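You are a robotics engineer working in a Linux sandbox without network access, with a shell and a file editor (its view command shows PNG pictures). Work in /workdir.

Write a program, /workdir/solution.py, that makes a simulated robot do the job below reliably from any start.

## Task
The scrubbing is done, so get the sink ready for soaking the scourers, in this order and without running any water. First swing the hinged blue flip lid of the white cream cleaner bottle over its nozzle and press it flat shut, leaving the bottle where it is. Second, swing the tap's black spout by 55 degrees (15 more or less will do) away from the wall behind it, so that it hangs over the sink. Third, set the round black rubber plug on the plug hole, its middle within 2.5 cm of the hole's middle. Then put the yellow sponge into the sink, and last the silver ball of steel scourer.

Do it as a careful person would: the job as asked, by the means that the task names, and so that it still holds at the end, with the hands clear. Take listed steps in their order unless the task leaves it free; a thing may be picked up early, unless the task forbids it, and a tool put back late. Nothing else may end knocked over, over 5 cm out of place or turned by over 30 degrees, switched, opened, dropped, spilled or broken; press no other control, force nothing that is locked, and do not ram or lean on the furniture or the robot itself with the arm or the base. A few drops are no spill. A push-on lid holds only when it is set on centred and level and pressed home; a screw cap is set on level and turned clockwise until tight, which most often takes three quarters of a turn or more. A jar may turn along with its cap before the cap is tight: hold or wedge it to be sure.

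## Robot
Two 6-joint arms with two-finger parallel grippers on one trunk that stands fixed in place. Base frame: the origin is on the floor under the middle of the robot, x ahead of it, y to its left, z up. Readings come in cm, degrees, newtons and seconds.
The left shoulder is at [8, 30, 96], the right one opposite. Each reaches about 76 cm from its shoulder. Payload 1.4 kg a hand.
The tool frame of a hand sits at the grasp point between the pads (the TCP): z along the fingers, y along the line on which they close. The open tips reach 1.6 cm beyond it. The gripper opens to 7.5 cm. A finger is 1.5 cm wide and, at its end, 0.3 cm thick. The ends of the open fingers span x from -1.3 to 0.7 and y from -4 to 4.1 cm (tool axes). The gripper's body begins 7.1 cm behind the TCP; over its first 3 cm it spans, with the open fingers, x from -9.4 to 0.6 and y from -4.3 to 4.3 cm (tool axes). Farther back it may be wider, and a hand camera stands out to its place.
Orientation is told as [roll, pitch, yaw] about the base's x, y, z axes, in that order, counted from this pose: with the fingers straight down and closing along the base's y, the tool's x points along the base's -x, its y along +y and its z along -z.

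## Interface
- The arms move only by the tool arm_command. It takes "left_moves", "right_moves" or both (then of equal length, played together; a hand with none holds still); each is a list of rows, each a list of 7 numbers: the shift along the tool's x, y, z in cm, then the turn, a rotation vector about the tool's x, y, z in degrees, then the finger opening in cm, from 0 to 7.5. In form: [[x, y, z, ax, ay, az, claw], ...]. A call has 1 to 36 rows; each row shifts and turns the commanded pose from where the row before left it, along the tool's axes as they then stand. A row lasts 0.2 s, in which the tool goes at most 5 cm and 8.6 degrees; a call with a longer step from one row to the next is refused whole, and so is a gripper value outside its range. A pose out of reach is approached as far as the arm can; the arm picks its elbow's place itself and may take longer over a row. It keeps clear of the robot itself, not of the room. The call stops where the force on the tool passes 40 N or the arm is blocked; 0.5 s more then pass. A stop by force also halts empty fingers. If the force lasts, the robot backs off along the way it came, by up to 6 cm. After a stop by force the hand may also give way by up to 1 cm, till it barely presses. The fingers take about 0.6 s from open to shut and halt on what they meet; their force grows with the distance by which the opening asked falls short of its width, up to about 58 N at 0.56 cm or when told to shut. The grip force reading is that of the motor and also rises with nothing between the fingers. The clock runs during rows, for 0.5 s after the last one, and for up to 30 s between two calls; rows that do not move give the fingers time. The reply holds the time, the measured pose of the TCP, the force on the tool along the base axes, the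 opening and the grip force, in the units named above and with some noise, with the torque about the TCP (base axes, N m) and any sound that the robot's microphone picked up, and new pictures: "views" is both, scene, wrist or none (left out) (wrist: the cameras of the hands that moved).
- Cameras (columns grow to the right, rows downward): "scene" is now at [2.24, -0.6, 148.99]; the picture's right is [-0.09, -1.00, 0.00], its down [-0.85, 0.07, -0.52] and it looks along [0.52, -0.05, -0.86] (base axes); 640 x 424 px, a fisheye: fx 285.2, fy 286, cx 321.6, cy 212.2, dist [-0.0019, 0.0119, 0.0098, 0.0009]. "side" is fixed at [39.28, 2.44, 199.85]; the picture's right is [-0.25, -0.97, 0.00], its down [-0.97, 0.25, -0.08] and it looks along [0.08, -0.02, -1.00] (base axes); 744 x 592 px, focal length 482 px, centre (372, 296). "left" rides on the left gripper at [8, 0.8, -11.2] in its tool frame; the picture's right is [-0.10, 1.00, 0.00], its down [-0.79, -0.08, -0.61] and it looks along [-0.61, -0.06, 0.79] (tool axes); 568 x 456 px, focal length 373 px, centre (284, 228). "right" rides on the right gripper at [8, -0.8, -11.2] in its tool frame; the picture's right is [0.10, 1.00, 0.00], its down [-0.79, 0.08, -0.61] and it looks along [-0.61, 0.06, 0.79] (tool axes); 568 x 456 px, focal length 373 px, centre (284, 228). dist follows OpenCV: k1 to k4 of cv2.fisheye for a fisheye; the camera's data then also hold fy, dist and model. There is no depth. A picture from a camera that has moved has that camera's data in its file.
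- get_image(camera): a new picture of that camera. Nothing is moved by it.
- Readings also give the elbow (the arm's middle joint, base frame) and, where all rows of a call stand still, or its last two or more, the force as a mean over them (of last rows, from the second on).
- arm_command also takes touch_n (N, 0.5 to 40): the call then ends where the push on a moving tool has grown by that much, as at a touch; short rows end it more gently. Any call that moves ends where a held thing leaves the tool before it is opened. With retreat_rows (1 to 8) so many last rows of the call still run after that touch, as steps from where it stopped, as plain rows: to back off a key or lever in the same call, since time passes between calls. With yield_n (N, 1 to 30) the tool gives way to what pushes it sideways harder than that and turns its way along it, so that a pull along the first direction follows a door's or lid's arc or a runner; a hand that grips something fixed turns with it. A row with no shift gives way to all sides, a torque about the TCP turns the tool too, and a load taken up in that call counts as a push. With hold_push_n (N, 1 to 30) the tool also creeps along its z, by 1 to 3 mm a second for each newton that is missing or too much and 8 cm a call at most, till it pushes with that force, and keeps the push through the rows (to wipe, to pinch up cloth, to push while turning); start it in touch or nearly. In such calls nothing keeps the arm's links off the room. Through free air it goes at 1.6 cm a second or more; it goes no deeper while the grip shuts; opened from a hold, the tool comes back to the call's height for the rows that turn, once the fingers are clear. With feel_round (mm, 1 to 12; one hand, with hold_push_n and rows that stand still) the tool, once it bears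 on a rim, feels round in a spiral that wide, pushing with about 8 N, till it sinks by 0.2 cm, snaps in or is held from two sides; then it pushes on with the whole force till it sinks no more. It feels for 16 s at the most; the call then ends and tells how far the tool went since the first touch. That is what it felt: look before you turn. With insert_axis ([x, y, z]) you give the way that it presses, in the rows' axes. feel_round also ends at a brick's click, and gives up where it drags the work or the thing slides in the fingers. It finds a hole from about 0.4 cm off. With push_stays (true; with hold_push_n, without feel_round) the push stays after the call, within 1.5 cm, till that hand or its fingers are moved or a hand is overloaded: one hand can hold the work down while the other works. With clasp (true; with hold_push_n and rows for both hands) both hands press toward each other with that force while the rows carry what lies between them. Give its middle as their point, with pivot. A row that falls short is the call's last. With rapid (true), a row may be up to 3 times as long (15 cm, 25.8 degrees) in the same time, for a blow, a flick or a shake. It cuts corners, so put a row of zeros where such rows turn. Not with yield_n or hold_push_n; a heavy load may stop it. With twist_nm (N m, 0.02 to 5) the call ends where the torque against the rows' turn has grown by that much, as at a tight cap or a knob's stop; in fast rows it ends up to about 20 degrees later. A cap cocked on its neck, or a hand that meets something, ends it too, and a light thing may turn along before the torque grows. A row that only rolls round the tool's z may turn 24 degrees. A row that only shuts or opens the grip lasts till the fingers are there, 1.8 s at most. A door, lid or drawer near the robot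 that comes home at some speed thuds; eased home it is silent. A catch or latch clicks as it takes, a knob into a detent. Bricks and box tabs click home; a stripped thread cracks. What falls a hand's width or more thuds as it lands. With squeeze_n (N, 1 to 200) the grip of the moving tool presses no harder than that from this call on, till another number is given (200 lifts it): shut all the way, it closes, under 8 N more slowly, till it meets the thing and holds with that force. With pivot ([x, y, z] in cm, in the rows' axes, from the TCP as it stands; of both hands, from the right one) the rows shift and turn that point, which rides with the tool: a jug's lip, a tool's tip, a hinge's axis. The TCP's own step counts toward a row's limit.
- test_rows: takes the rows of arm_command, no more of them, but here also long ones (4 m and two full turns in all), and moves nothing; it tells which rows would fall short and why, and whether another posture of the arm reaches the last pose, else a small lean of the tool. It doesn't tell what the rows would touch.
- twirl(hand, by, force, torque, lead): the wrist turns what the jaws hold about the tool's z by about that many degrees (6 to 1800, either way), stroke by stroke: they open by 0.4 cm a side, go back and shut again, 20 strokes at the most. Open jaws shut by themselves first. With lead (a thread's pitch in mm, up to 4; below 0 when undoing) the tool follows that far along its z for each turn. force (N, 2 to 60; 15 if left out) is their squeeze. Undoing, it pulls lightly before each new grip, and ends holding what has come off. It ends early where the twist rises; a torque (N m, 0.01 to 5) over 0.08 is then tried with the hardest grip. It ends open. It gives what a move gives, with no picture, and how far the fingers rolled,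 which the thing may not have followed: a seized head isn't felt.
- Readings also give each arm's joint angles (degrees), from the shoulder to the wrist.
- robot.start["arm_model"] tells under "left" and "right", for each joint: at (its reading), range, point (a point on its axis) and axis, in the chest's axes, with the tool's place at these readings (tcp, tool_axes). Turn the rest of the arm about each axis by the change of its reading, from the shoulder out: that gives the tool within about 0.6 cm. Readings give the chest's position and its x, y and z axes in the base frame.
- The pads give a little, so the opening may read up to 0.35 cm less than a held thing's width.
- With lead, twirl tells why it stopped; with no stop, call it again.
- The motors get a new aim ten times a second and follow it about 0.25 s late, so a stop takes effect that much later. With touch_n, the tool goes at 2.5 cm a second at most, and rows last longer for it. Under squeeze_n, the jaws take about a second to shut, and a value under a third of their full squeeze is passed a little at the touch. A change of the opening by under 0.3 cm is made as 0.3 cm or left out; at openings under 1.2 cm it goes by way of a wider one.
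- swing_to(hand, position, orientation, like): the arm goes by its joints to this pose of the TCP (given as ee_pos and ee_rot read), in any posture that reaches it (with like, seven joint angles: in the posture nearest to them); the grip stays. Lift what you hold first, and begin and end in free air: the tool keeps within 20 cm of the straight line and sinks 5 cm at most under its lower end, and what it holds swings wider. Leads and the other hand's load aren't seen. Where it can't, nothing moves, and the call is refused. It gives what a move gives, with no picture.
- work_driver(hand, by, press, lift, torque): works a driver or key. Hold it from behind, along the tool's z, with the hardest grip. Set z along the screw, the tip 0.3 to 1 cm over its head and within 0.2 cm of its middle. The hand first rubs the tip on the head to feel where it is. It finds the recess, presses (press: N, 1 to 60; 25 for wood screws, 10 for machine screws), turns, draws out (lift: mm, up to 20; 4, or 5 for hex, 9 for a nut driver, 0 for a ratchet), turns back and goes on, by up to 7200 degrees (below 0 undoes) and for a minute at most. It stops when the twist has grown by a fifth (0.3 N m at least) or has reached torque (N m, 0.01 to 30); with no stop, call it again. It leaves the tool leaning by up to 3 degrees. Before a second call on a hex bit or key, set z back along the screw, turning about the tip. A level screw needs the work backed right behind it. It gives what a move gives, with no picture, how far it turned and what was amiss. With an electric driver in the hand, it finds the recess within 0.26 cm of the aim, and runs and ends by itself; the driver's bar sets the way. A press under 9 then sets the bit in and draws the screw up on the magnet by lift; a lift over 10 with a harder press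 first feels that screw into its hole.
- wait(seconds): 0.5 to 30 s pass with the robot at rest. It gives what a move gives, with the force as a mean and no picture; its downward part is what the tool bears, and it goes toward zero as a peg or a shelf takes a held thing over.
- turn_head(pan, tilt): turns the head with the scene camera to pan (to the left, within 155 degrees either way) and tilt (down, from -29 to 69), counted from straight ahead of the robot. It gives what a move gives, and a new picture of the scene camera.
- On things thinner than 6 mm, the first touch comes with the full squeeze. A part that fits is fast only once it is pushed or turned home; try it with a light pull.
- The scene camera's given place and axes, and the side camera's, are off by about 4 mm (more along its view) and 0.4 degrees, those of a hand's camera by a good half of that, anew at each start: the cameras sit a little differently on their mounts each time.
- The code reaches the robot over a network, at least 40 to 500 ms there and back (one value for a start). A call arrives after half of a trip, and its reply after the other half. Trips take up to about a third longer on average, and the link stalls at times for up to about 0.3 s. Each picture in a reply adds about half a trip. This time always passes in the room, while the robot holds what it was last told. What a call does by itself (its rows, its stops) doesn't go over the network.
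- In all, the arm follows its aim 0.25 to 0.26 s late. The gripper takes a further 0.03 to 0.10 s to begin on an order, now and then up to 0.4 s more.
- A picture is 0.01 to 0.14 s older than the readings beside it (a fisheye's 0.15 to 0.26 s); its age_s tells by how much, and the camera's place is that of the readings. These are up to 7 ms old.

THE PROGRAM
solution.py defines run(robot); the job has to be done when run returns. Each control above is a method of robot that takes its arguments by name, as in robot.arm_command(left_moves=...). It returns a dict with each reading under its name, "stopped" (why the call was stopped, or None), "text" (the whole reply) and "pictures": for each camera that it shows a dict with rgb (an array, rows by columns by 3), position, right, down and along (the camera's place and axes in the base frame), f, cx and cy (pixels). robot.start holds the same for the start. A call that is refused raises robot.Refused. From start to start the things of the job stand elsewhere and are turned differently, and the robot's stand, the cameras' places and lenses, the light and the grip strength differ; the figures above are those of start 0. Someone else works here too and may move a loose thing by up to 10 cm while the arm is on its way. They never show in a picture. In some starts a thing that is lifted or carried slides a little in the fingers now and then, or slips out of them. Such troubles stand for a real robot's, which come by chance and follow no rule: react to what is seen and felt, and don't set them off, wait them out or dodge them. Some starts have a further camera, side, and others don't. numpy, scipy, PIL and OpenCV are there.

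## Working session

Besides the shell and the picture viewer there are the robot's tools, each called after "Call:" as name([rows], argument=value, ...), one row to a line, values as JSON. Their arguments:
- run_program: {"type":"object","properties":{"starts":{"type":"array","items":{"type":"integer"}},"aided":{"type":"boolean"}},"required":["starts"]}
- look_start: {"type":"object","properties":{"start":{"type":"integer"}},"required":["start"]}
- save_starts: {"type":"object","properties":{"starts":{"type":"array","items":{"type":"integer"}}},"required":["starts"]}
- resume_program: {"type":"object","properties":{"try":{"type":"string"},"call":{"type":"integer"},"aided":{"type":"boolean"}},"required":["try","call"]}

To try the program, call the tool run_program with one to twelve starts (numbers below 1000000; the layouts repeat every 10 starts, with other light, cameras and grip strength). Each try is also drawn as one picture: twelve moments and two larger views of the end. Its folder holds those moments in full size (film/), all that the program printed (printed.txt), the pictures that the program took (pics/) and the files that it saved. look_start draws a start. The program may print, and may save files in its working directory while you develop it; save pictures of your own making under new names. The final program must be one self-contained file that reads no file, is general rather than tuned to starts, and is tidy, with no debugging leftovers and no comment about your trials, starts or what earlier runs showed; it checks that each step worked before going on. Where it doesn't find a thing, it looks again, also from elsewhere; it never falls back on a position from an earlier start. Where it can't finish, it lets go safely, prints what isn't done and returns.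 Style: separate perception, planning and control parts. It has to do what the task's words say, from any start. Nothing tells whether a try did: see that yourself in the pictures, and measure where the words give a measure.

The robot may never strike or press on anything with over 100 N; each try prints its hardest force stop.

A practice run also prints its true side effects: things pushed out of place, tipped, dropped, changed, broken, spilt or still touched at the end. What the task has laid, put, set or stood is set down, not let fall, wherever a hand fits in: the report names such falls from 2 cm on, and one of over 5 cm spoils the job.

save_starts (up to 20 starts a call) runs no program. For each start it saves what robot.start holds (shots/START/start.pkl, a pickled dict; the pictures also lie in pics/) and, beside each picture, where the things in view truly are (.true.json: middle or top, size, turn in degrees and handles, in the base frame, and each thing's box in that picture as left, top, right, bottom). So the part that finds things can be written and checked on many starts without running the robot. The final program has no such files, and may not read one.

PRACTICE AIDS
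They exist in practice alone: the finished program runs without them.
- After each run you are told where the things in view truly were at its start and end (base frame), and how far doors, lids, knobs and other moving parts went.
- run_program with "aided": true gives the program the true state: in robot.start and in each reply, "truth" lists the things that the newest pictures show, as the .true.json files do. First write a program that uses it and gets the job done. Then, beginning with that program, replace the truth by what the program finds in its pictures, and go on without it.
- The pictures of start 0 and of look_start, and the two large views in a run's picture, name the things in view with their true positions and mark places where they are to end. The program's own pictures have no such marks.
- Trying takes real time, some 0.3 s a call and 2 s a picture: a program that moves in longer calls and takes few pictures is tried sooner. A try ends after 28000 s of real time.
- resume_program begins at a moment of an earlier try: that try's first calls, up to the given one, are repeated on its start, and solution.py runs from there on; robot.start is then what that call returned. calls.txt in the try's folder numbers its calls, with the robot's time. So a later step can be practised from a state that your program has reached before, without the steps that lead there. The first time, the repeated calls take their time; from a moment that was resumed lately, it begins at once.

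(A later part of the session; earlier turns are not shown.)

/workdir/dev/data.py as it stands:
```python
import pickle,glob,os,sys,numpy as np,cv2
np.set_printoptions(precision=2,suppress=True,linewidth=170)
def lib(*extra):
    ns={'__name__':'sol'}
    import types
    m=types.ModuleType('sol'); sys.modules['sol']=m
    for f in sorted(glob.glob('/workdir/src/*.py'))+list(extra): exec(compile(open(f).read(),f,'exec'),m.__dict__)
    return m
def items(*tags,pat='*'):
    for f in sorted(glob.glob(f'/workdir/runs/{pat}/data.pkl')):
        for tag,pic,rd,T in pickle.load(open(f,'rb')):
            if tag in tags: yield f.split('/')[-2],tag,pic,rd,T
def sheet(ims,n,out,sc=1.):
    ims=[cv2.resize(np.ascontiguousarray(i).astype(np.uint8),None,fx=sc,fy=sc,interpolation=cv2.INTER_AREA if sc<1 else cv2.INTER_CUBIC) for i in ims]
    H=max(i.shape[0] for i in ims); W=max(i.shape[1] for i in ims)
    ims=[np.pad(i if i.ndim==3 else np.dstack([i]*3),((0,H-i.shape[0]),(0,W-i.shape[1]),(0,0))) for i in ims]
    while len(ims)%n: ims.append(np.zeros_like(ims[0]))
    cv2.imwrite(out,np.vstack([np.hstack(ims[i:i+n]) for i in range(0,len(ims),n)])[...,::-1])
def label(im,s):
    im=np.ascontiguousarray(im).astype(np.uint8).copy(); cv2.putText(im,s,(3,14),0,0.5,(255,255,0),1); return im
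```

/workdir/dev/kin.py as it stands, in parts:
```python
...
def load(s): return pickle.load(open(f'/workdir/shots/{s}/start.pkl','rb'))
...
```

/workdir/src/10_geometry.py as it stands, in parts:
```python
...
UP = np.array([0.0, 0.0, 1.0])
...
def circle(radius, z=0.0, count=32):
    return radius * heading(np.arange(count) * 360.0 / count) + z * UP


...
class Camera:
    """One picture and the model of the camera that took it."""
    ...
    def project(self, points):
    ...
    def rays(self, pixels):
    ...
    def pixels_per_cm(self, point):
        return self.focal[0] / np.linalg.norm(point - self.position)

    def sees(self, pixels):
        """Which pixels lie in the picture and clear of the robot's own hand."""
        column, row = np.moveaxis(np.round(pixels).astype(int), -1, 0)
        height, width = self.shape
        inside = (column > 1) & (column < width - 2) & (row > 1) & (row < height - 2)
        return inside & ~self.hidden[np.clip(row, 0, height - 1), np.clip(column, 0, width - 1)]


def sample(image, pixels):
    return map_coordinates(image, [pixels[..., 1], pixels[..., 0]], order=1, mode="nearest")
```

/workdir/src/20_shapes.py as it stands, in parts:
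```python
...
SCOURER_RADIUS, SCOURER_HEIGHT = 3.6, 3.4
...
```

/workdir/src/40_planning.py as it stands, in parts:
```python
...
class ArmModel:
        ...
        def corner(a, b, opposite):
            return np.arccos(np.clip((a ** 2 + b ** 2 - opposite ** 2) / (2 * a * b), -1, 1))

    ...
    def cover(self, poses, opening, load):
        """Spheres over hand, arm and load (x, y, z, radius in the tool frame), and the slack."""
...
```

View /workdir/tmp/m.png

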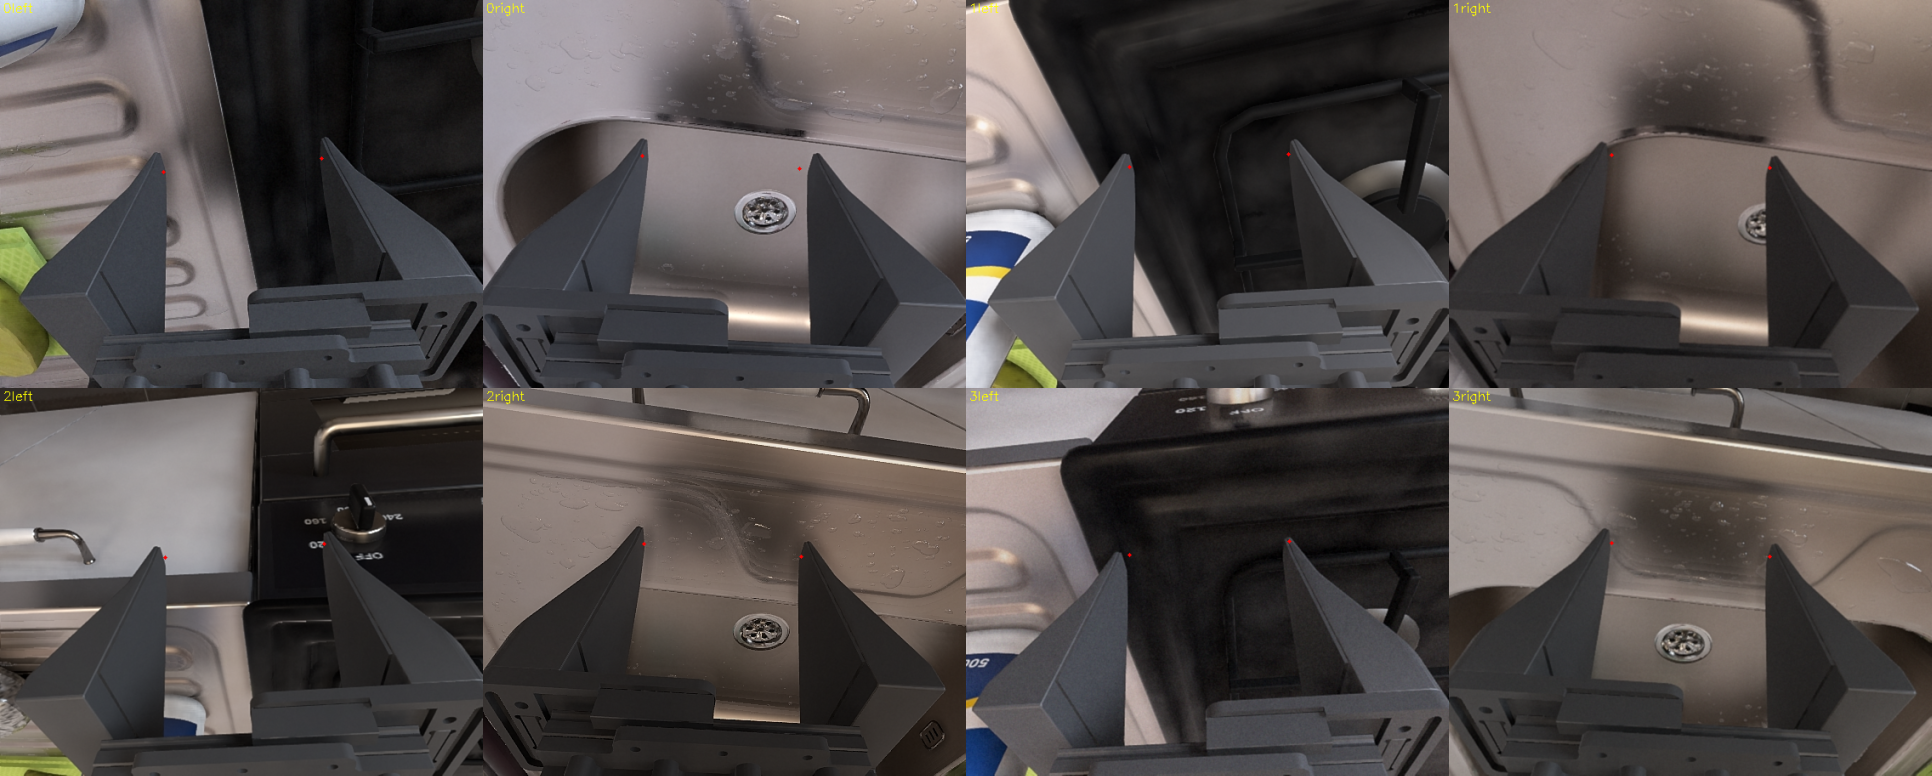

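```bash
cd /workdir && cat >> dev/data.py <<'E'
from scipy.spatial.transform import Rotation
def mount(side):
    ms=[]
    for s in [0,1,2,3,4,5,6,7,8,9]:
        st=pickle.load(open(f'/workdir/shots/{s}/start.pkl','rb')); p=st['pictures'][side]
        R=Rotation.from_euler('xyz',st[side+'_ee_rot'],degrees=True).as_matrix()@np.diag([-1.,1,-1])
        ms.append(np.vstack([(np.array(p['position'])-st[side+'_ee_pos'])@R,np.array([p['right'],p['down'],p['along']])@R]))
    m=np.mean(ms,0); u,_,v=np.linalg.svd(m[1:]); return m[0],u@v
MOUNT={s:mount(s) for s in('left','right')}
def tool_of(p,side):
    A=np.array([p['right'],p['down'],p['along']]); o,M=MOUNT[side]
    R=A.T@M
    return np.array(p['position'])-R@o,R
E
cat > dev/f2.py <<'E'
import sys; sys.path.insert(0,'dev')
from data import *
S=lib(); print(MOUNT)
ims=[]; acc={}
for i,(r,t,p,rd,T) in enumerate(items('rest')):
    side=('left','right')[i%2]
    c=S.Camera(p); o,R=tool_of(p,side)
    ims.append(label(p['rgb'],r+side))
    if side=='left': continue
    g=cv2.GaussianBlur(c.rgb.mean(2),(0,0),.7); m=g<(np.percentile(g[100:250,200:380],70)+np.median(g[300:330,100:150]))/2
    m=cv2.morphologyEx(m.astype(np.uint8),cv2.MORPH_OPEN,np.ones((3,3)))
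    for sg,(x0,x1) in((-1,(60,230)),(1,(350,540))):
        # tip
        sub=m[150:,x0:x1]; n,lab=cv2.connectedComponents(m); L=lab[330,130 if sg<0 else 420]
        f=(lab==L)
        ys=[y for y in range(150,300) if f[y,(170 if sg<0 else 365):(200 if sg<0 else 400)].any()]; y0=ys[0]
        out=[]
        for dy in(1,5,15,30,50,80,120):
            xs=np.nonzero(f[y0+dy,x0:x1])[0]+x0
            inner,outer=(xs.max()+.5,xs.min()-.5) if sg<0 else (xs.min()-.5,xs.max()+.5)
            a=(c.position-o)@R; d=c.rays([inner,y0+dy])@R; pi=a+d*(sg*3.75-a[1])/d[1]
            d=c.rays([outer,y0+dy])@R; po=a+d*(0.7-a[0])/d[0]
            out.append([inner,outer,y0+dy,*pi,*po])
        acc.setdefault(sg,[]).append(out)
for sg in acc: print(sg,'\n',np.median(acc[sg],0),'\n',np.array(acc[sg])[:,0,:3].T)
sheet(ims[:8],4,'tmp/m.png',0.85)
E
python dev/f2.py
```

```text
{'left': (array([  7.95,   0.75, -11.12]), array([[-0.1 ,  1.  , -0.  ],
       [-0.79, -0.08, -0.61],
       [-0.61, -0.06,  0.79]])), 'right': (array([  7.97,  -0.77, -11.19]), array([[ 0.1 ,  1.  , -0.  ],
       [-0.79,  0.08, -0.61],
       [-0.61,  0.06,  0.79]]))}
-1 
 [[183.5  176.5  168.     1.1   -3.75   0.76   0.7   -4.21   1.48]
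 [184.   173.   172.     0.92  -3.75   0.81   0.7   -4.24   1.16]
 [186.5  166.5  182.     0.46  -3.75   1.14   0.7   -4.36   0.41]
 [187.   153.5  197.    -0.11  -3.75   1.05   0.7   -4.51  -0.6 ]
 [185.   131.   217.    -0.68  -3.75   0.47   0.7   -4.86  -1.8 ]
 [181.5   90.   247.    -1.45  -3.75  -0.44   0.7   -5.52  -3.3 ]
 [174.5   59.5  287.    -2.17  -3.75  -1.84   0.7   -5.61  -4.82]] 
 [[189.5 184.5 187.5 181.5 180.5 173.5 184.5 182.5]
 [181.5 175.5 179.5 177.5 171.5 169.5 177.5 175.5]
 [168.  169.  164.  159.  172.  151.  174.  168. ]]
1 
 [[377.5  500.5  185.     0.48   3.75   1.78   0.7    9.12   2.32]
 [376.   500.5  189.     0.27   3.75   1.82   0.7    8.96   1.98]
 [373.   498.5  199.    -0.23   3.75   1.83   0.7    8.48   1.17]
 [370.5  496.5  214.    -0.84   3.75   1.55   0.7    7.84   0.07]
 [370.5  491.5  234.    -1.29   3.75   1.18   0.7    7.06  -1.2 ]
 [371.5  470.   264.    -2.06   3.75   0.11   0.7    5.76  -2.78]
 [373.   499.5  304.    -2.87   3.75  -1.4    0.7    5.79  -4.4 ]] 
 [[367.5 378.5 349.5 378.5 374.5 381.5 380.5 376.5]
 [511.5 539.5 493.5 448.5 494.5 440.5 539.5 506.5]
 [171.  185.  182.  185.  189.  180.  192.  186. ]]
```

View /workdir/tmp/m.png

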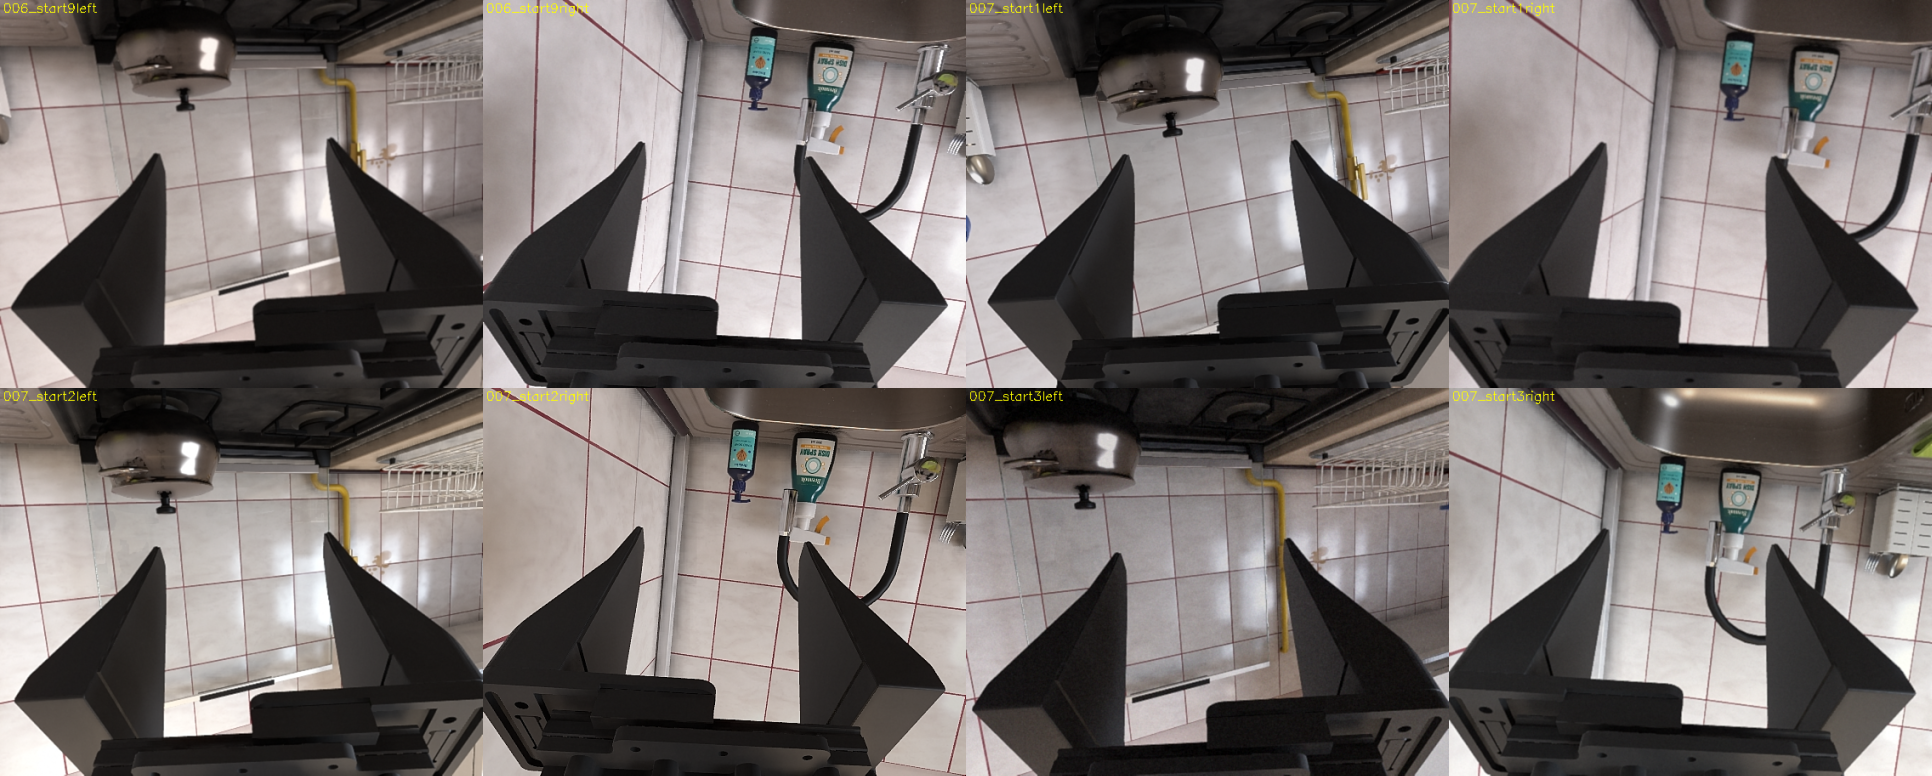

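```bash
cd /workdir && cat > dev/f3.py <<'E'
import sys; sys.path.insert(0,'dev')
from data import *
from scipy.optimize import least_squares
S=lib()
# outline from the inner base over the tip to the outer base: x, y beyond the pad, z
M0=np.array([(-2.4,0,-1.5),(-1.5,0,.2),(-.8,0,1.2),(-.3,0,1.55),(.6,0.03,1.6),(.7,.35,1.55),(.7,.55,.4),(.7,.75,-.6),(.7,1.1,-1.8),(.7,1.8,-3.3)])
obs=[]
for i,(r,t,p,rd,T) in enumerate(items('rest')): obs.append((r+('left','right')[i%2],('left','right')[i%2],p,7.5))
for r,t,p,rd,T in items('spout2'): obs.append((r+'right','right',p,6.0))
for r,t,p,rd,T in items('lid2'): obs.append((r+'right','right',p,0.0))
keys=sorted({o[0] for o in obs})
def dense(M,n=4):
    s=(np.arange(n)[:,None]+.5)/n
    return np.concatenate([a+(b-a)*s for a,b in zip(M,M[1:])]),np.repeat(np.diff(M,axis=0),n,0)
def pts(M,sh,side,p,gap,c):
    o,R=tool_of(p,side); out=[];nor=[]
    P,D=dense(M)
    for sg in(-1,1):
        Q=(P+[0,gap/2,0])*[1,sg,1]; u=c.project(o+(Q-sh)@R.T); v=c.project(o+(Q+1e-3*D*[1,sg,1]-sh)@R.T)-u
        v/=np.linalg.norm(v,axis=1)[:,None]; out.append(u); nor.append(sg*np.stack([v[:,1],-v[:,0]],1))
    return np.vstack(out),np.vstack(nor)
cams=[S.Camera(o[2]) for o in obs]; G=[cv2.GaussianBlur(c.rgb.mean(2),(0,0),.8) for c in cams]
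M=M0.copy(); SH=np.zeros((len(keys),3))
for it,rng in enumerate((16,10,6,4,3,3)):
    E=[]
    for (k,side,p,gap),c,g in zip(obs,cams,G):
        u,n=pts(M,SH[keys.index(k)],side,p,gap,c); s=np.arange(-rng,rng+.1,.25)
        q=u[:,None]+n[:,None]*s[None,:,None]; d=S.sample(g,q+n[:,None])-S.sample(g,q-n[:,None])
        j=d.argmax(1); w=(d.max(1)>15)*1.
        if gap<1: w[np.tile(np.arange(len(u)//2)<20,2)]=0
        E.append((q[np.arange(len(u)),j],n,w))
    def res(x):
        M=x[:M0.size].reshape(M0.shape); SH=x[M0.size:].reshape(-1,3); r=[]
        for (k,side,p,gap),c,(q,n,w) in zip(obs,cams,E):
            u,_=pts(M,SH[keys.index(k)],side,p,gap,c); r.append(w*np.sum((u-q)*n,1))
        return np.concatenate(r+[(M-M0).ravel()*3,M[:4,1]*100,SH.ravel()*4,SH.sum(0)*10])
    f=least_squares(res,np.r_[M.ravel(),SH.ravel()],loss='soft_l1',max_nfev=12); M=f.x[:M0.size].reshape(M0.shape); SH=f.x[M0.size:].reshape(-1,3)
    print(it,np.median(np.abs(f.fun[f.fun!=0])))
print(M); print(dict(zip(keys,SH)))
ims=[]
for (k,side,p,gap),c in list(zip(obs,cams))[::4]:
    im=cv2.resize(p['rgb'][140:320,120:470],None,fx=2,fy=2); u,n=pts(M,SH[keys.index(k)],side,p,gap,c)
    for a in u: cv2.circle(im,tuple(int(v) for v in (a+.5-[120,140])*2),1,(255,0,0),-1)
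    ims.append(im)
sheet(ims,2,'tmp/m.png')
E
time python dev/f3.py
```

```text
0 0.3904859330764242
1 0.3066213800588158
2 0.2877882190974085
3 0.27464556868166956
4 0.2685621914331124
5 0.26270570413290084
[[-2.51  0.   -1.4 ]
 [-1.48 -0.02  0.03]
 [-0.77 -0.02  0.83]
 [-0.19 -0.04  1.31]
 [ 0.85 -0.07  1.2 ]
 [ 0.98  0.14  1.09]
 [ 0.96  0.28  0.42]
 [ 0.96  0.61 -1.44]
 [ 0.97  0.72 -1.79]
 [ 0.97  1.4  -3.41]]
{'006_start9left': array([-0.24, -0.1 ,  0.03]), '006_start9right': array([ 0.08, -0.01, -0.23]), '007_start1left': array([ 0.02, -0.08, -0.31]), '007_start1right': array([-0.08,  0.11,  0.1 ]), '007_start2left': array([ 0.06, -0.01, -0.01]), '007_start2right': array([-0.04,  0.08, -0.29]), '007_start3left': array([0.27, 0.27, 0.1 ]), '007_start3right': array([-0.04,  0.06, -0.09]), '007_start4left': array([-0.08, -0.  ,  0.41]), '007_start4right': array([0.06, 0.26, 0.15]), '008_start5left': array([ 0.27, -0.04, -0.33]), '008_start5right': array([-0.3 ,  0.08,  0.06]), '008_start6left': array([-0.14,  0.06,  0.41]), '008_start6right': array([0.08, 0.06, 0.3 ]), '008_start7left': array([ 0.05,  0.13, -0.26]), '008_start7right': array([ 0.02,  0.19, -0.02])}
real	0m20.245s
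user	0m22.954s
sys	0m0.637s
```

View /workdir/tmp/m.png

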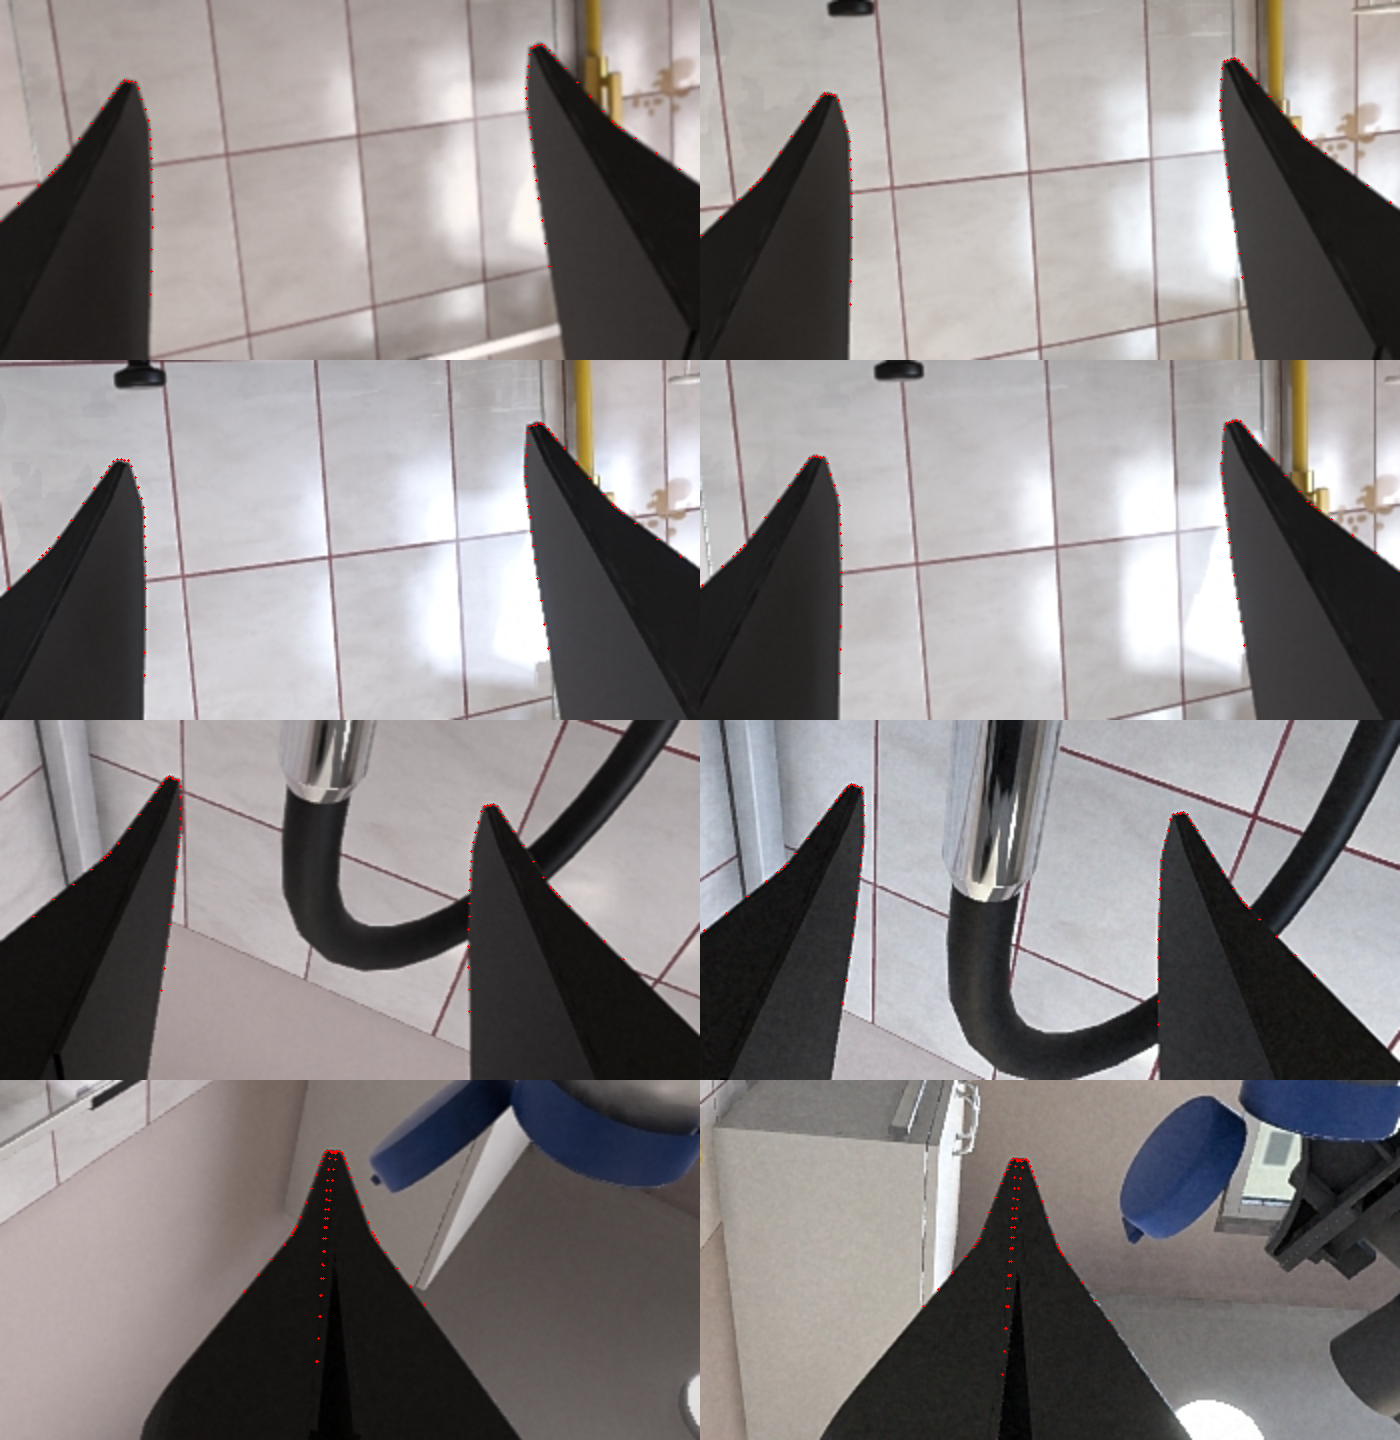

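```bash
cd /workdir && cat > dev/c1.py <<'E'
import sys; sys.path.insert(0,'dev')
from data import *
S=lib()
ims=[]
src=[(r+t,p) for r,t,p,rd,T in items('sponge2','head1')]
src+=[(f's{s}',pickle.load(open(f'shots/{s}/start.pkl','rb'))['pictures']['scene']) for s in range(11,20)]
for k,p in src:
    rgb=cv2.GaussianBlur(p['rgb'].astype(np.float32),(0,0),1.)+4
    L=np.log(rgb); rg=L[...,0]-L[...,1]; gb=L[...,1]-L[...,2]
    ok=(rgb.min(2)>50)&(rgb.max(2)<240)&(np.abs(gb)<.35)
    w=np.median(rg[ok]),np.median(gb[ok])
    sat=(gb-w[1])>.5
    if 'sponge' not in k:
        m=np.zeros_like(sat); m[120:300,200:340]=1; sat&=m
    v=rg[sat&(rgb[...,1]>40)]; c=[np.percentile(v,20),np.percentile(v,90)]
    for _ in range(10): t=np.mean(c); c=[v[v<t].mean(),v[v>=t].mean()]
    print(k,'white %.3f %.3f'%w,'raw %.3f %.3f'%tuple(c),'bal %.3f %.3f'%tuple(np.array(c)-w[0]),'thr %.3f'%(t-w[0]),'sd %.3f %.3f'%(v[v<t].std(),v[v>=t].std()))
    if 'sponge' in k: ims.append(np.clip(128+(rg-t)*900,0,255)[:260]*sat[:260])
sheet(ims,3,'tmp/m.png')
E
python dev/c1.py
```

```text
006_start9head1 white 0.034 -0.006 raw -0.084 0.043 bal -0.118 0.008 thr -0.055 sd 0.022 0.020
006_start9sponge2 white 0.060 0.015 raw -0.100 0.040 bal -0.160 -0.021 thr -0.090 sd 0.018 0.019
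007_start1head1 white -0.009 -0.028 raw -0.130 0.001 bal -0.121 0.010 thr -0.055 sd 0.021 0.023
007_start1sponge2 white 0.080 0.026 raw -0.086 0.058 bal -0.165 -0.022 thr -0.094 sd 0.017 0.022
007_start2head1 white 0.076 0.023 raw -0.033 0.093 bal -0.109 0.017 thr -0.046 sd 0.021 0.024
007_start2sponge2 white 0.111 0.087 raw -0.067 0.075 bal -0.177 -0.036 thr -0.107 sd 0.020 0.031
007_start3head1 white 0.079 0.017 raw -0.029 0.100 bal -0.107 0.021 thr -0.043 sd 0.022 0.024
007_start3sponge2 white 0.084 0.072 raw -0.107 0.039 bal -0.191 -0.045 thr -0.118 sd 0.018 0.033
007_start4head1 white 0.029 -0.006 raw -0.080 0.052 bal -0.109 0.023 thr -0.043 sd 0.020 0.022
007_start4sponge2 white 0.031 0.014 raw -0.137 0.001 bal -0.167 -0.029 thr -0.098 sd 0.020 0.031
008_start5head1 white 0.034 -0.039 raw -0.092 0.045 bal -0.125 0.011 thr -0.057 sd 0.023 0.027
008_start5sponge2 white 0.032 -0.015 raw -0.133 0.010 bal -0.165 -0.022 thr -0.093 sd 0.017 0.021
008_start6head1 white 0.047 -0.029 raw -0.065 0.070 bal -0.112 0.023 thr -0.045 sd 0.021 0.022
008_start6sponge2 white 0.058 0.011 raw -0.120 0.023 bal -0.179 -0.035 thr -0.107 sd 0.018 0.028
008_start7head1 white 0.025 -0.057 raw -0.099 0.037 bal -0.124 0.011 thr -0.056 sd 0.020 0.023
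008_start7sponge2 white 0.039 -0.045 raw -0.144 -0.001 bal -0.182 -0.040 thr -0.111 sd 0.017 0.031Traceback (most recent call last):
  File "/workdir/dev/c1.py", line 15, in <module>
    v=rg[sat&(rgb[...,1]>40)]; c=[np.percentile(v,20),np.percentile(v,90)]
                                  ~~~~~~~~~~~~~^^^^^^
    return _quantile_unchecked(
        a, q, axis, out, overwrite_input, method, keepdims, weights)
    return _ureduce(a,
                    func=_quantile_ureduce_func,
    ...<5 lines>...
                    overwrite_input=overwrite_input,
                    method=method)
    r = func(a, **kwargs)
    result = _quantile(arr,
                       quantiles=q,
    ...<2 lines>...
                       out=out,
                       weights=wgt)
    slices_having_nans = np.isnan(arr[-1, ...])
                                  ~~~^^^^^^^^^
IndexError: index -1 is out of bounds for axis 0 with size 0
```

View /workdir/tmp/m.png

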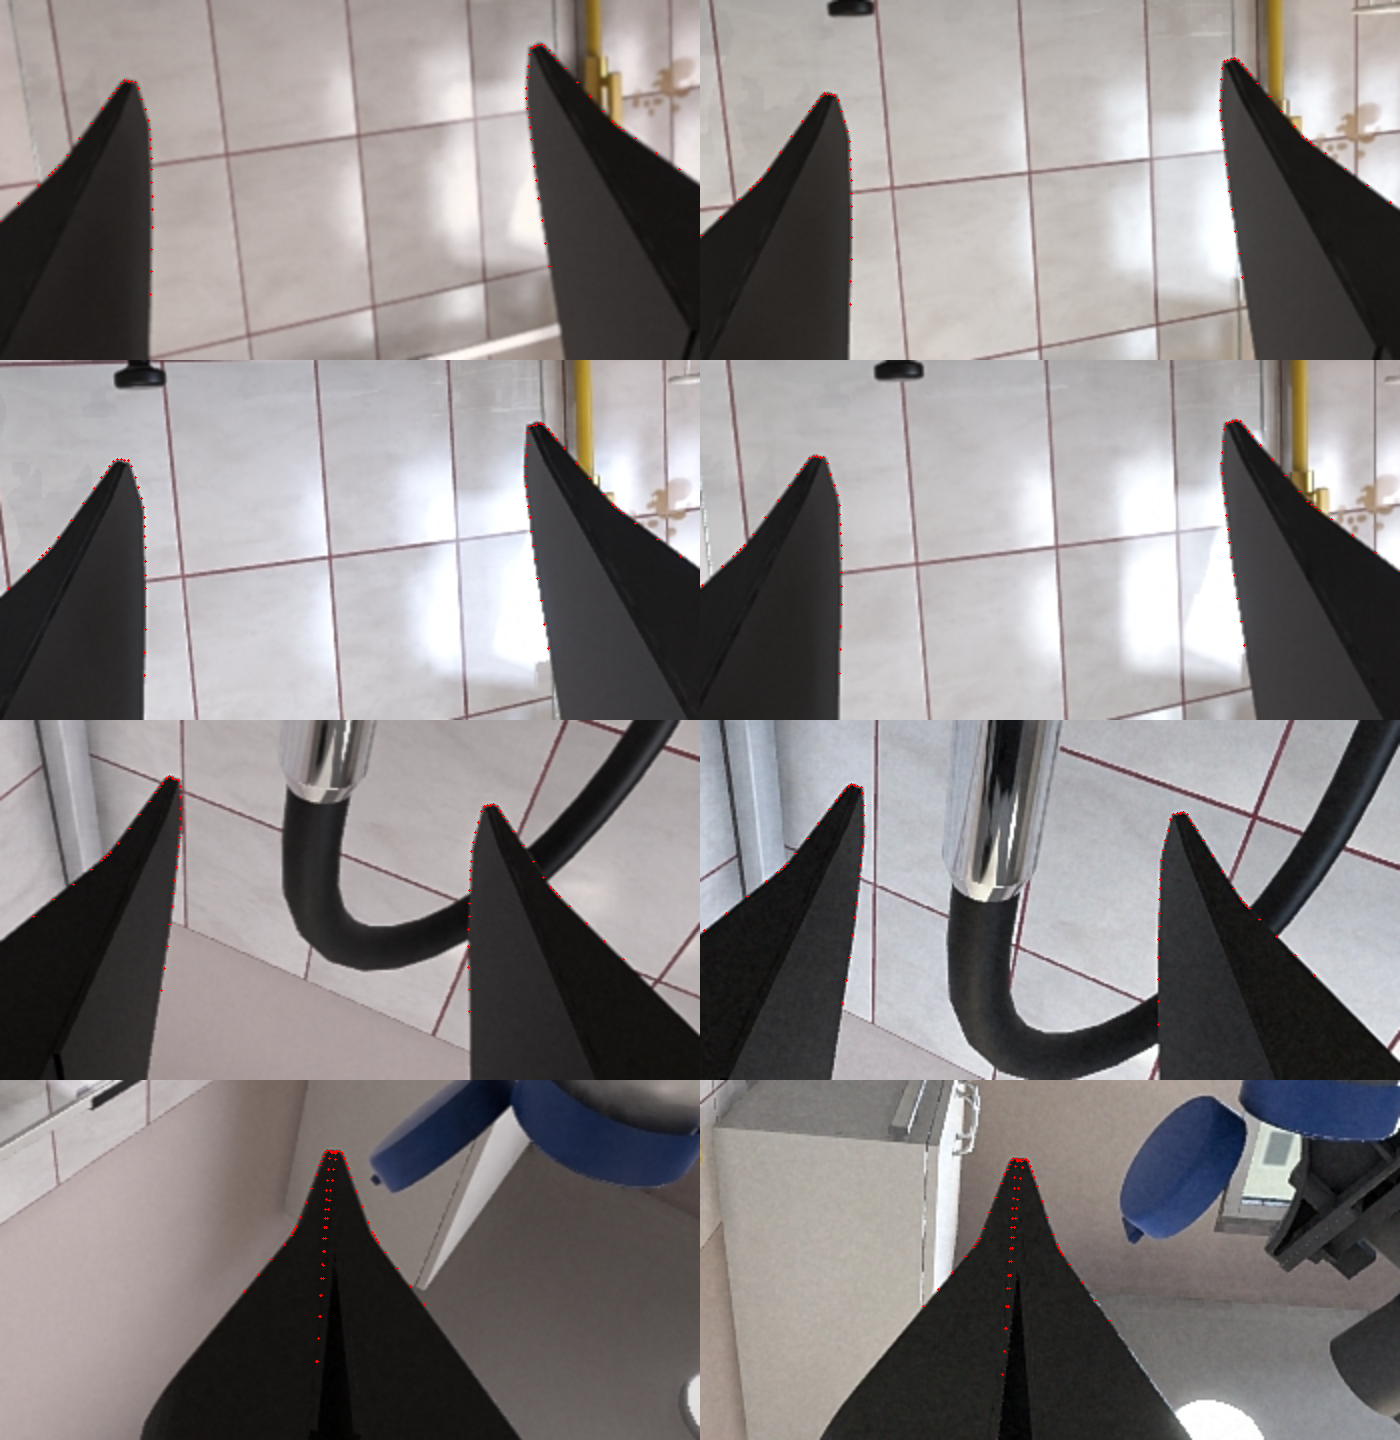

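```bash
cd /workdir && cat > src/30_perception.py <<'E'

# ======================================================================================
# Perception: each finder lays a model over a picture and looks for the place where it fits best
# ======================================================================================

def search(score, guess, spans, steps, rounds=7, cloud=160):
    """The best parameters near a guess, and their score: first a grid, then a shrinking cloud."""
    ticks = [g + np.arange(-(span // step), span // step + 1) * step for g, span, step in zip(guess, spans, steps)]
    tried = np.stack(np.meshgrid(*ticks), axis=-1).reshape(-1, len(guess))
    scores = np.concatenate([score(part) for part in np.array_split(tried, 1 + len(tried) // 4000)])
    middle, spread = tried[np.argmax(scores)], np.diag(np.square(steps, dtype=float))
    random = np.random.default_rng(0)
    for _ in range(rounds):
        tried = np.vstack([middle, random.multivariate_normal(middle, spread, cloud)])
        elite = tried[np.argsort(score(tried))[-cloud // 7:]]
        spread = (elite - middle).T @ (elite - middle) / len(elite) + 0.1 * spread
        middle = elite.mean(axis=0)
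    return middle, float(score(middle[None])[0])


def leaning(offsets, leans):
    """Offsets, tipped by small angles about x and y: the hand is never quite as level as it reads."""
    turns = np.radians(np.pad(leans, ((0, 0), (0, 1))))
    return offsets + np.cross(turns[:, None], offsets)


def lean_cost(leans):
    return np.sum((leans / 40.0) ** 2, axis=-1)


def brightness(camera, blur=0.8):
    return np.log(cv2.GaussianBlur(camera.rgb.mean(axis=2), (0, 0), blur) + 12.0)


def blueness(camera):
    """From -1 to 1: how much each pixel looks like the cap's blue plastic."""
    red, _, blue = np.moveaxis(cv2.GaussianBlur(camera.rgb, (0, 0), 0.6), -1, 0)
    return np.clip(((blue - red) / (blue + red + 25.0) - 0.19) / 0.06, -1.0, 1.0)


def sponginess(camera):
    """From -1 to 1: how much each pixel looks like the yellow sponge, and not the green cloth."""
    rgb = cv2.GaussianBlur(camera.rgb, (0, 0), 0.8) + 4.0
    red, yellow = np.log(rgb[..., 0] / rgb[..., 1]), np.log(rgb[..., 1] / rgb[..., 2])
    grey = (rgb.min(axis=2) > 40) & (rgb.max(axis=2) < 245) & (np.abs(yellow) < 0.35)
    if grey.any():
        red, yellow = red - np.median(red[grey]), yellow - np.median(yellow[grey])
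    vivid = (yellow > 0.5) & (rgb[..., 1] > 40)
    greenest = np.percentile(red[vivid], 15) if vivid.any() else 0.0
    limit = greenest + 0.08 if greenest < -0.1 else -0.15
    return np.clip(np.minimum.reduce([(red - limit) / 0.03, (0.2 - red) / 0.03, (yellow - 0.38) / 0.1]), -1, 1)


def roughness(camera, grain):
    """How much the picture varies in all directions at once, at about this many pixels."""
    image = brightness(camera, grain / 2)
    dx, dy = (cv2.Sobel(image, cv2.CV_32F, *order) * grain / 8 for order in ((1, 0), (0, 1)))
    xx, xy, yy = (cv2.GaussianBlur(v, (0, 0), 1.5 * grain) for v in (dx * dx, dx * dy, dy * dy))
    return 0.5 * np.log(np.maximum((xx + yy) / 2 - np.hypot((xx - yy) / 2, xy), 0.0) + 1e-5)


def seen_mean(camera, pixels, values):
    """The mean over the last axis of those values whose pixels are in sight."""
    seen = camera.sees(pixels)
    return np.sum(values * seen, axis=-1) / np.maximum(seen.sum(axis=-1), 0.6 * seen.shape[-1])


def mean_at(camera, image, points):
    pixels = camera.project(points)
    return np.sum(sample(image, pixels), axis=-1) / pixels.shape[-2]


def across_rim(camera, image, rims, width):
    """The pixels of closed rims, and how much the image rises outward across them."""
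    pixels = camera.project(rims)
    along = np.roll(pixels, -1, axis=-2) - np.roll(pixels, 1, axis=-2)
    out = along[..., ::-1] * [1, -1] / (np.linalg.norm(along, axis=-1, keepdims=True) + 1e-9)
    out *= width * np.sign(np.sum(out * (pixels - pixels.mean(axis=-2, keepdims=True)), (-2, -1), keepdims=True))
    return pixels, sample(image, pixels + out) - sample(image, pixels - out)


def ball_rims(camera, middles, scale=1.0, count=40):
    """The outline of the scourer, a flattened ball, as the camera sees it at each place."""
    radii = scale * np.array([SCOURER_RADIUS, SCOURER_RADIUS, SCOURER_SEEN_HEIGHT / 2])
    eye = (camera.position - middles) / radii
    far = np.linalg.norm(eye, axis=-1, keepdims=True)
    side = np.cross(eye, UP + [1e-3, 0, 0])
    side /= np.linalg.norm(side, axis=-1, keepdims=True)
    ring = circle(1.0, 0.0, count)[:, :2] @ np.stack([side, np.cross(eye / far, side)], axis=-2)
    size = np.sqrt(np.maximum(1 - 1 / far ** 2, 0.0))
    return middles[:, None] + radii * ((eye / far ** 2)[:, None] + size[:, None] * ring)


class Silhouette:
    """Scores filled outlines by the evidence that they cover."""

    def __init__(self, camera, evidence, middle, radius):
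        self.camera = camera
        pixel, reach = camera.project(middle), radius * camera.pixels_per_cm(middle)
        self.corner = np.clip(pixel - reach, 0, np.array(camera.shape[::-1]) - 2).astype(int)
        end = np.maximum(pixel + reach, self.corner + 2).astype(int)
        window = np.s_[self.corner[1]:end[1], self.corner[0]:end[0]]
        self.evidence = np.ascontiguousarray((evidence * ~camera.hidden)[window], dtype=np.float32)

    def _mask(self, patches):
        mask = np.zeros(self.evidence.shape, np.uint8)
        for patch in patches:
            pixels = np.clip(self.camera.project(patch) - self.corner, -2000, 2000)
            for polygon in np.round(pixels * 16).astype(np.int32).reshape(-1, *pixels.shape[-2:]):
                cv2.fillPoly(mask, [polygon], 1, shift=4)
        return mask

    def score(self, patches):
        """The share of the evidence that is covered, less what is covered and speaks against it."""
        mask = self._mask(patches)
        return cv2.mean(self.evidence, mask)[0] * cv2.countNonZero(mask) / (self.total + 1.0)

    @cached_property
    def total(self):
        return float(np.maximum(self.evidence, 0).sum())

    def agreement(self, patches):
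        """From -1 to 1: the mean evidence under the outline."""
        return cv2.mean(self.evidence, self._mask(patches))[0]


def prism(bottom, top):
    """The faces of a body between two rings of points."""
    sides = np.stack([bottom, top, np.roll(top, 1, axis=0), np.roll(bottom, 1, axis=0)], axis=1)
    return [bottom, top, sides]
E
python - <<'E'
import sys; sys.path.insert(0,'/workdir/dev')
from data import *
ims=[]
for r,t,p,rd,T in list(items('head1'))[:6]:
    ims.append(cv2.resize(p['rgb'][50:290,150:450],None,fx=2.1,fy=2.1,interpolation=cv2.INTER_CUBIC))
sheet(ims,3,'/workdir/tmp/m.png')
E
```

```text
(no output)
```

View /workdir/tmp/m.png

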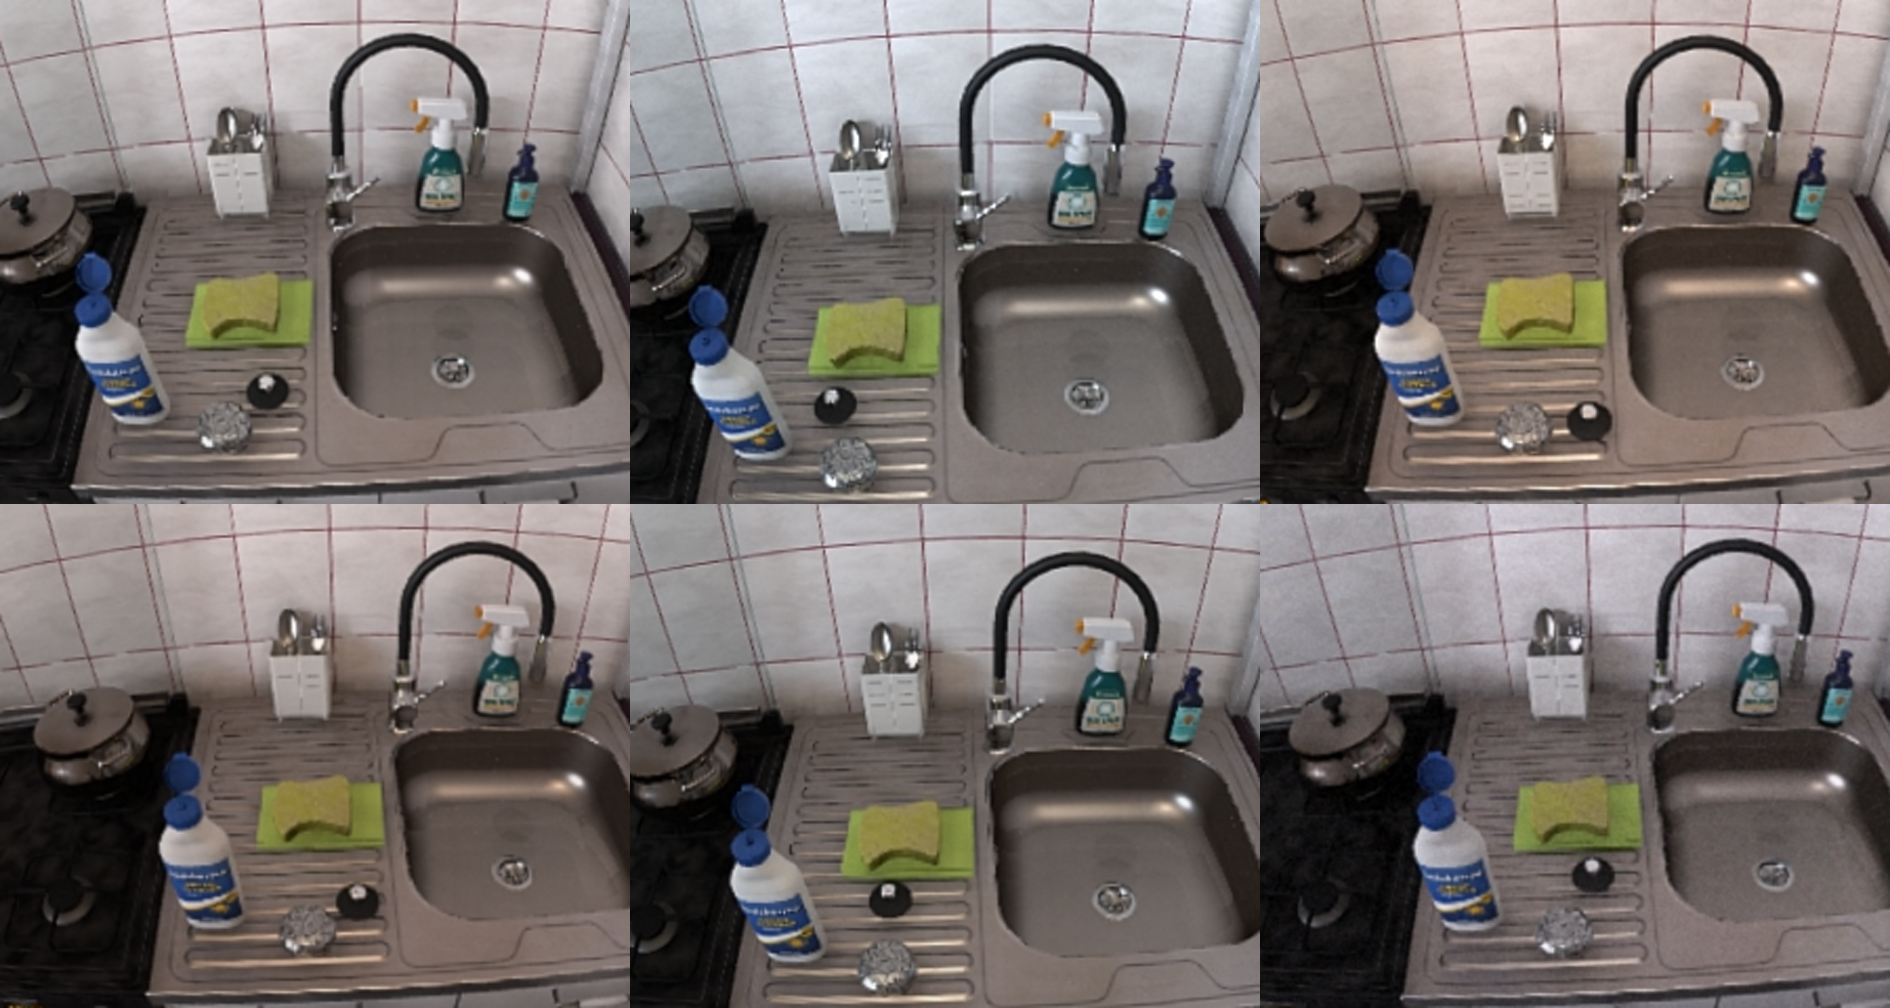

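```bash
cd /workdir && python - <<'E'
import sys; sys.path.insert(0,'/workdir/dev')
from data import *
ims=[]
for r,t,p,rd,T in list(items('head0'))[:6]+list(items('head2'))[:3]:
    ims.append(cv2.resize(p['rgb'][40:310,110:490],None,fx=1.6,fy=1.6,interpolation=cv2.INTER_CUBIC))
sheet(ims,3,'/workdir/tmp/m.png')
for s in list(range(10))+list(range(11,20)):
    st=pickle.load(open(f'shots/{s}/start.pkl','rb')); print(s,st['left_ee_pos'],st['left_ee_rot'],st['right_ee_pos'],st['right_ee_rot'])
E
```

```text
0 [49.65, 29.93, 88.35] [0.5, 0.1, -0.6] [39.66, -29.95, 88.5] [0.3, 0.0, 0.2]
1 [37.91, 40.74, 88.53] [-0.2, -0.1, -0.5] [39.68, -29.76, 88.49] [0.4, 0.0, 0.5]
2 [30.58, 30.1, 88.5] [-0.1, -0.1, -0.1] [39.63, -30.28, 88.43] [-0.4, 0.1, 0.1]
3 [39.65, 29.96, 88.55] [0.4, 0.1, -0.6] [39.79, -30.31, 88.46] [-0.4, -0.3, 0.0]
4 [49.76, 30.08, 88.64] [-0.4, -0.4, -0.1] [39.74, -30.27, 88.47] [-0.4, -0.2, 0.0]
5 [39.79, 30.28, 88.64] [0.3, -0.2, -0.1] [39.77, -30.15, 88.51] [0.4, -0.2, -0.1]
6 [37.82, 40.9, 88.64] [-0.2, -0.3, 0.5] [39.8, -30.03, 88.51] [0.3, -0.3, 0.2]
7 [49.82, 30.11, 88.86] [0.2, -0.7, -0.3] [39.77, -30.03, 88.44] [0.3, -0.2, 0.1]
8 [39.82, 29.7, 88.65] [-0.7, -0.3, -0.6] [39.43, -30.02, 88.53] [0.3, 0.6, 0.2]
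9 [37.49, 40.68, 88.84] [-0.3, 0.7, 0.4] [39.49, -30.1, 88.56] [0.2, 0.4, 0.0]
11 [37.96, 40.82, 88.73] [0.4, -0.4, 0.3] [39.7, -29.71, 88.51] [0.4, 0.0, 0.6]
12 [30.6, 30.15, 88.61] [0.0, -0.1, 0.0] [39.72, -30.08, 88.56] [-0.4, -0.1, 0.4]
13 [39.7, 30.32, 88.7] [0.4, 0.0, 0.0] [39.89, -29.98, 88.58] [-0.4, -0.6, 0.5]
14 [49.8, 30.31, 88.55] [0.3, -0.2, 0.0] [39.75, -30.22, 88.43] [-0.1, -0.1, 0.0]
15 [30.66, 29.9, 88.5] [-0.4, -0.3, -0.2] [39.7, -30.25, 88.44] [-0.3, -0.1, 0.0]
16 [37.87, 40.84, 88.64] [0.2, -0.1, -0.4] [39.8, -29.96, 88.52] [-0.3, -0.3, 0.6]
17 [49.81, 29.91, 88.94] [-0.3, -0.7, -0.4] [39.8, -30.23, 88.48] [-0.3, -0.3, 0.1]
18 [39.8, 30.1, 88.69] [-0.2, -0.3, -0.1] [39.4, -30.02, 88.53] [-0.3, 0.6, 0.5]
19 [37.51, 40.77, 88.87] [0.1, 0.7, -0.5] [39.62, -29.89, 88.49] [0.3, 0.2, 0.3]
```

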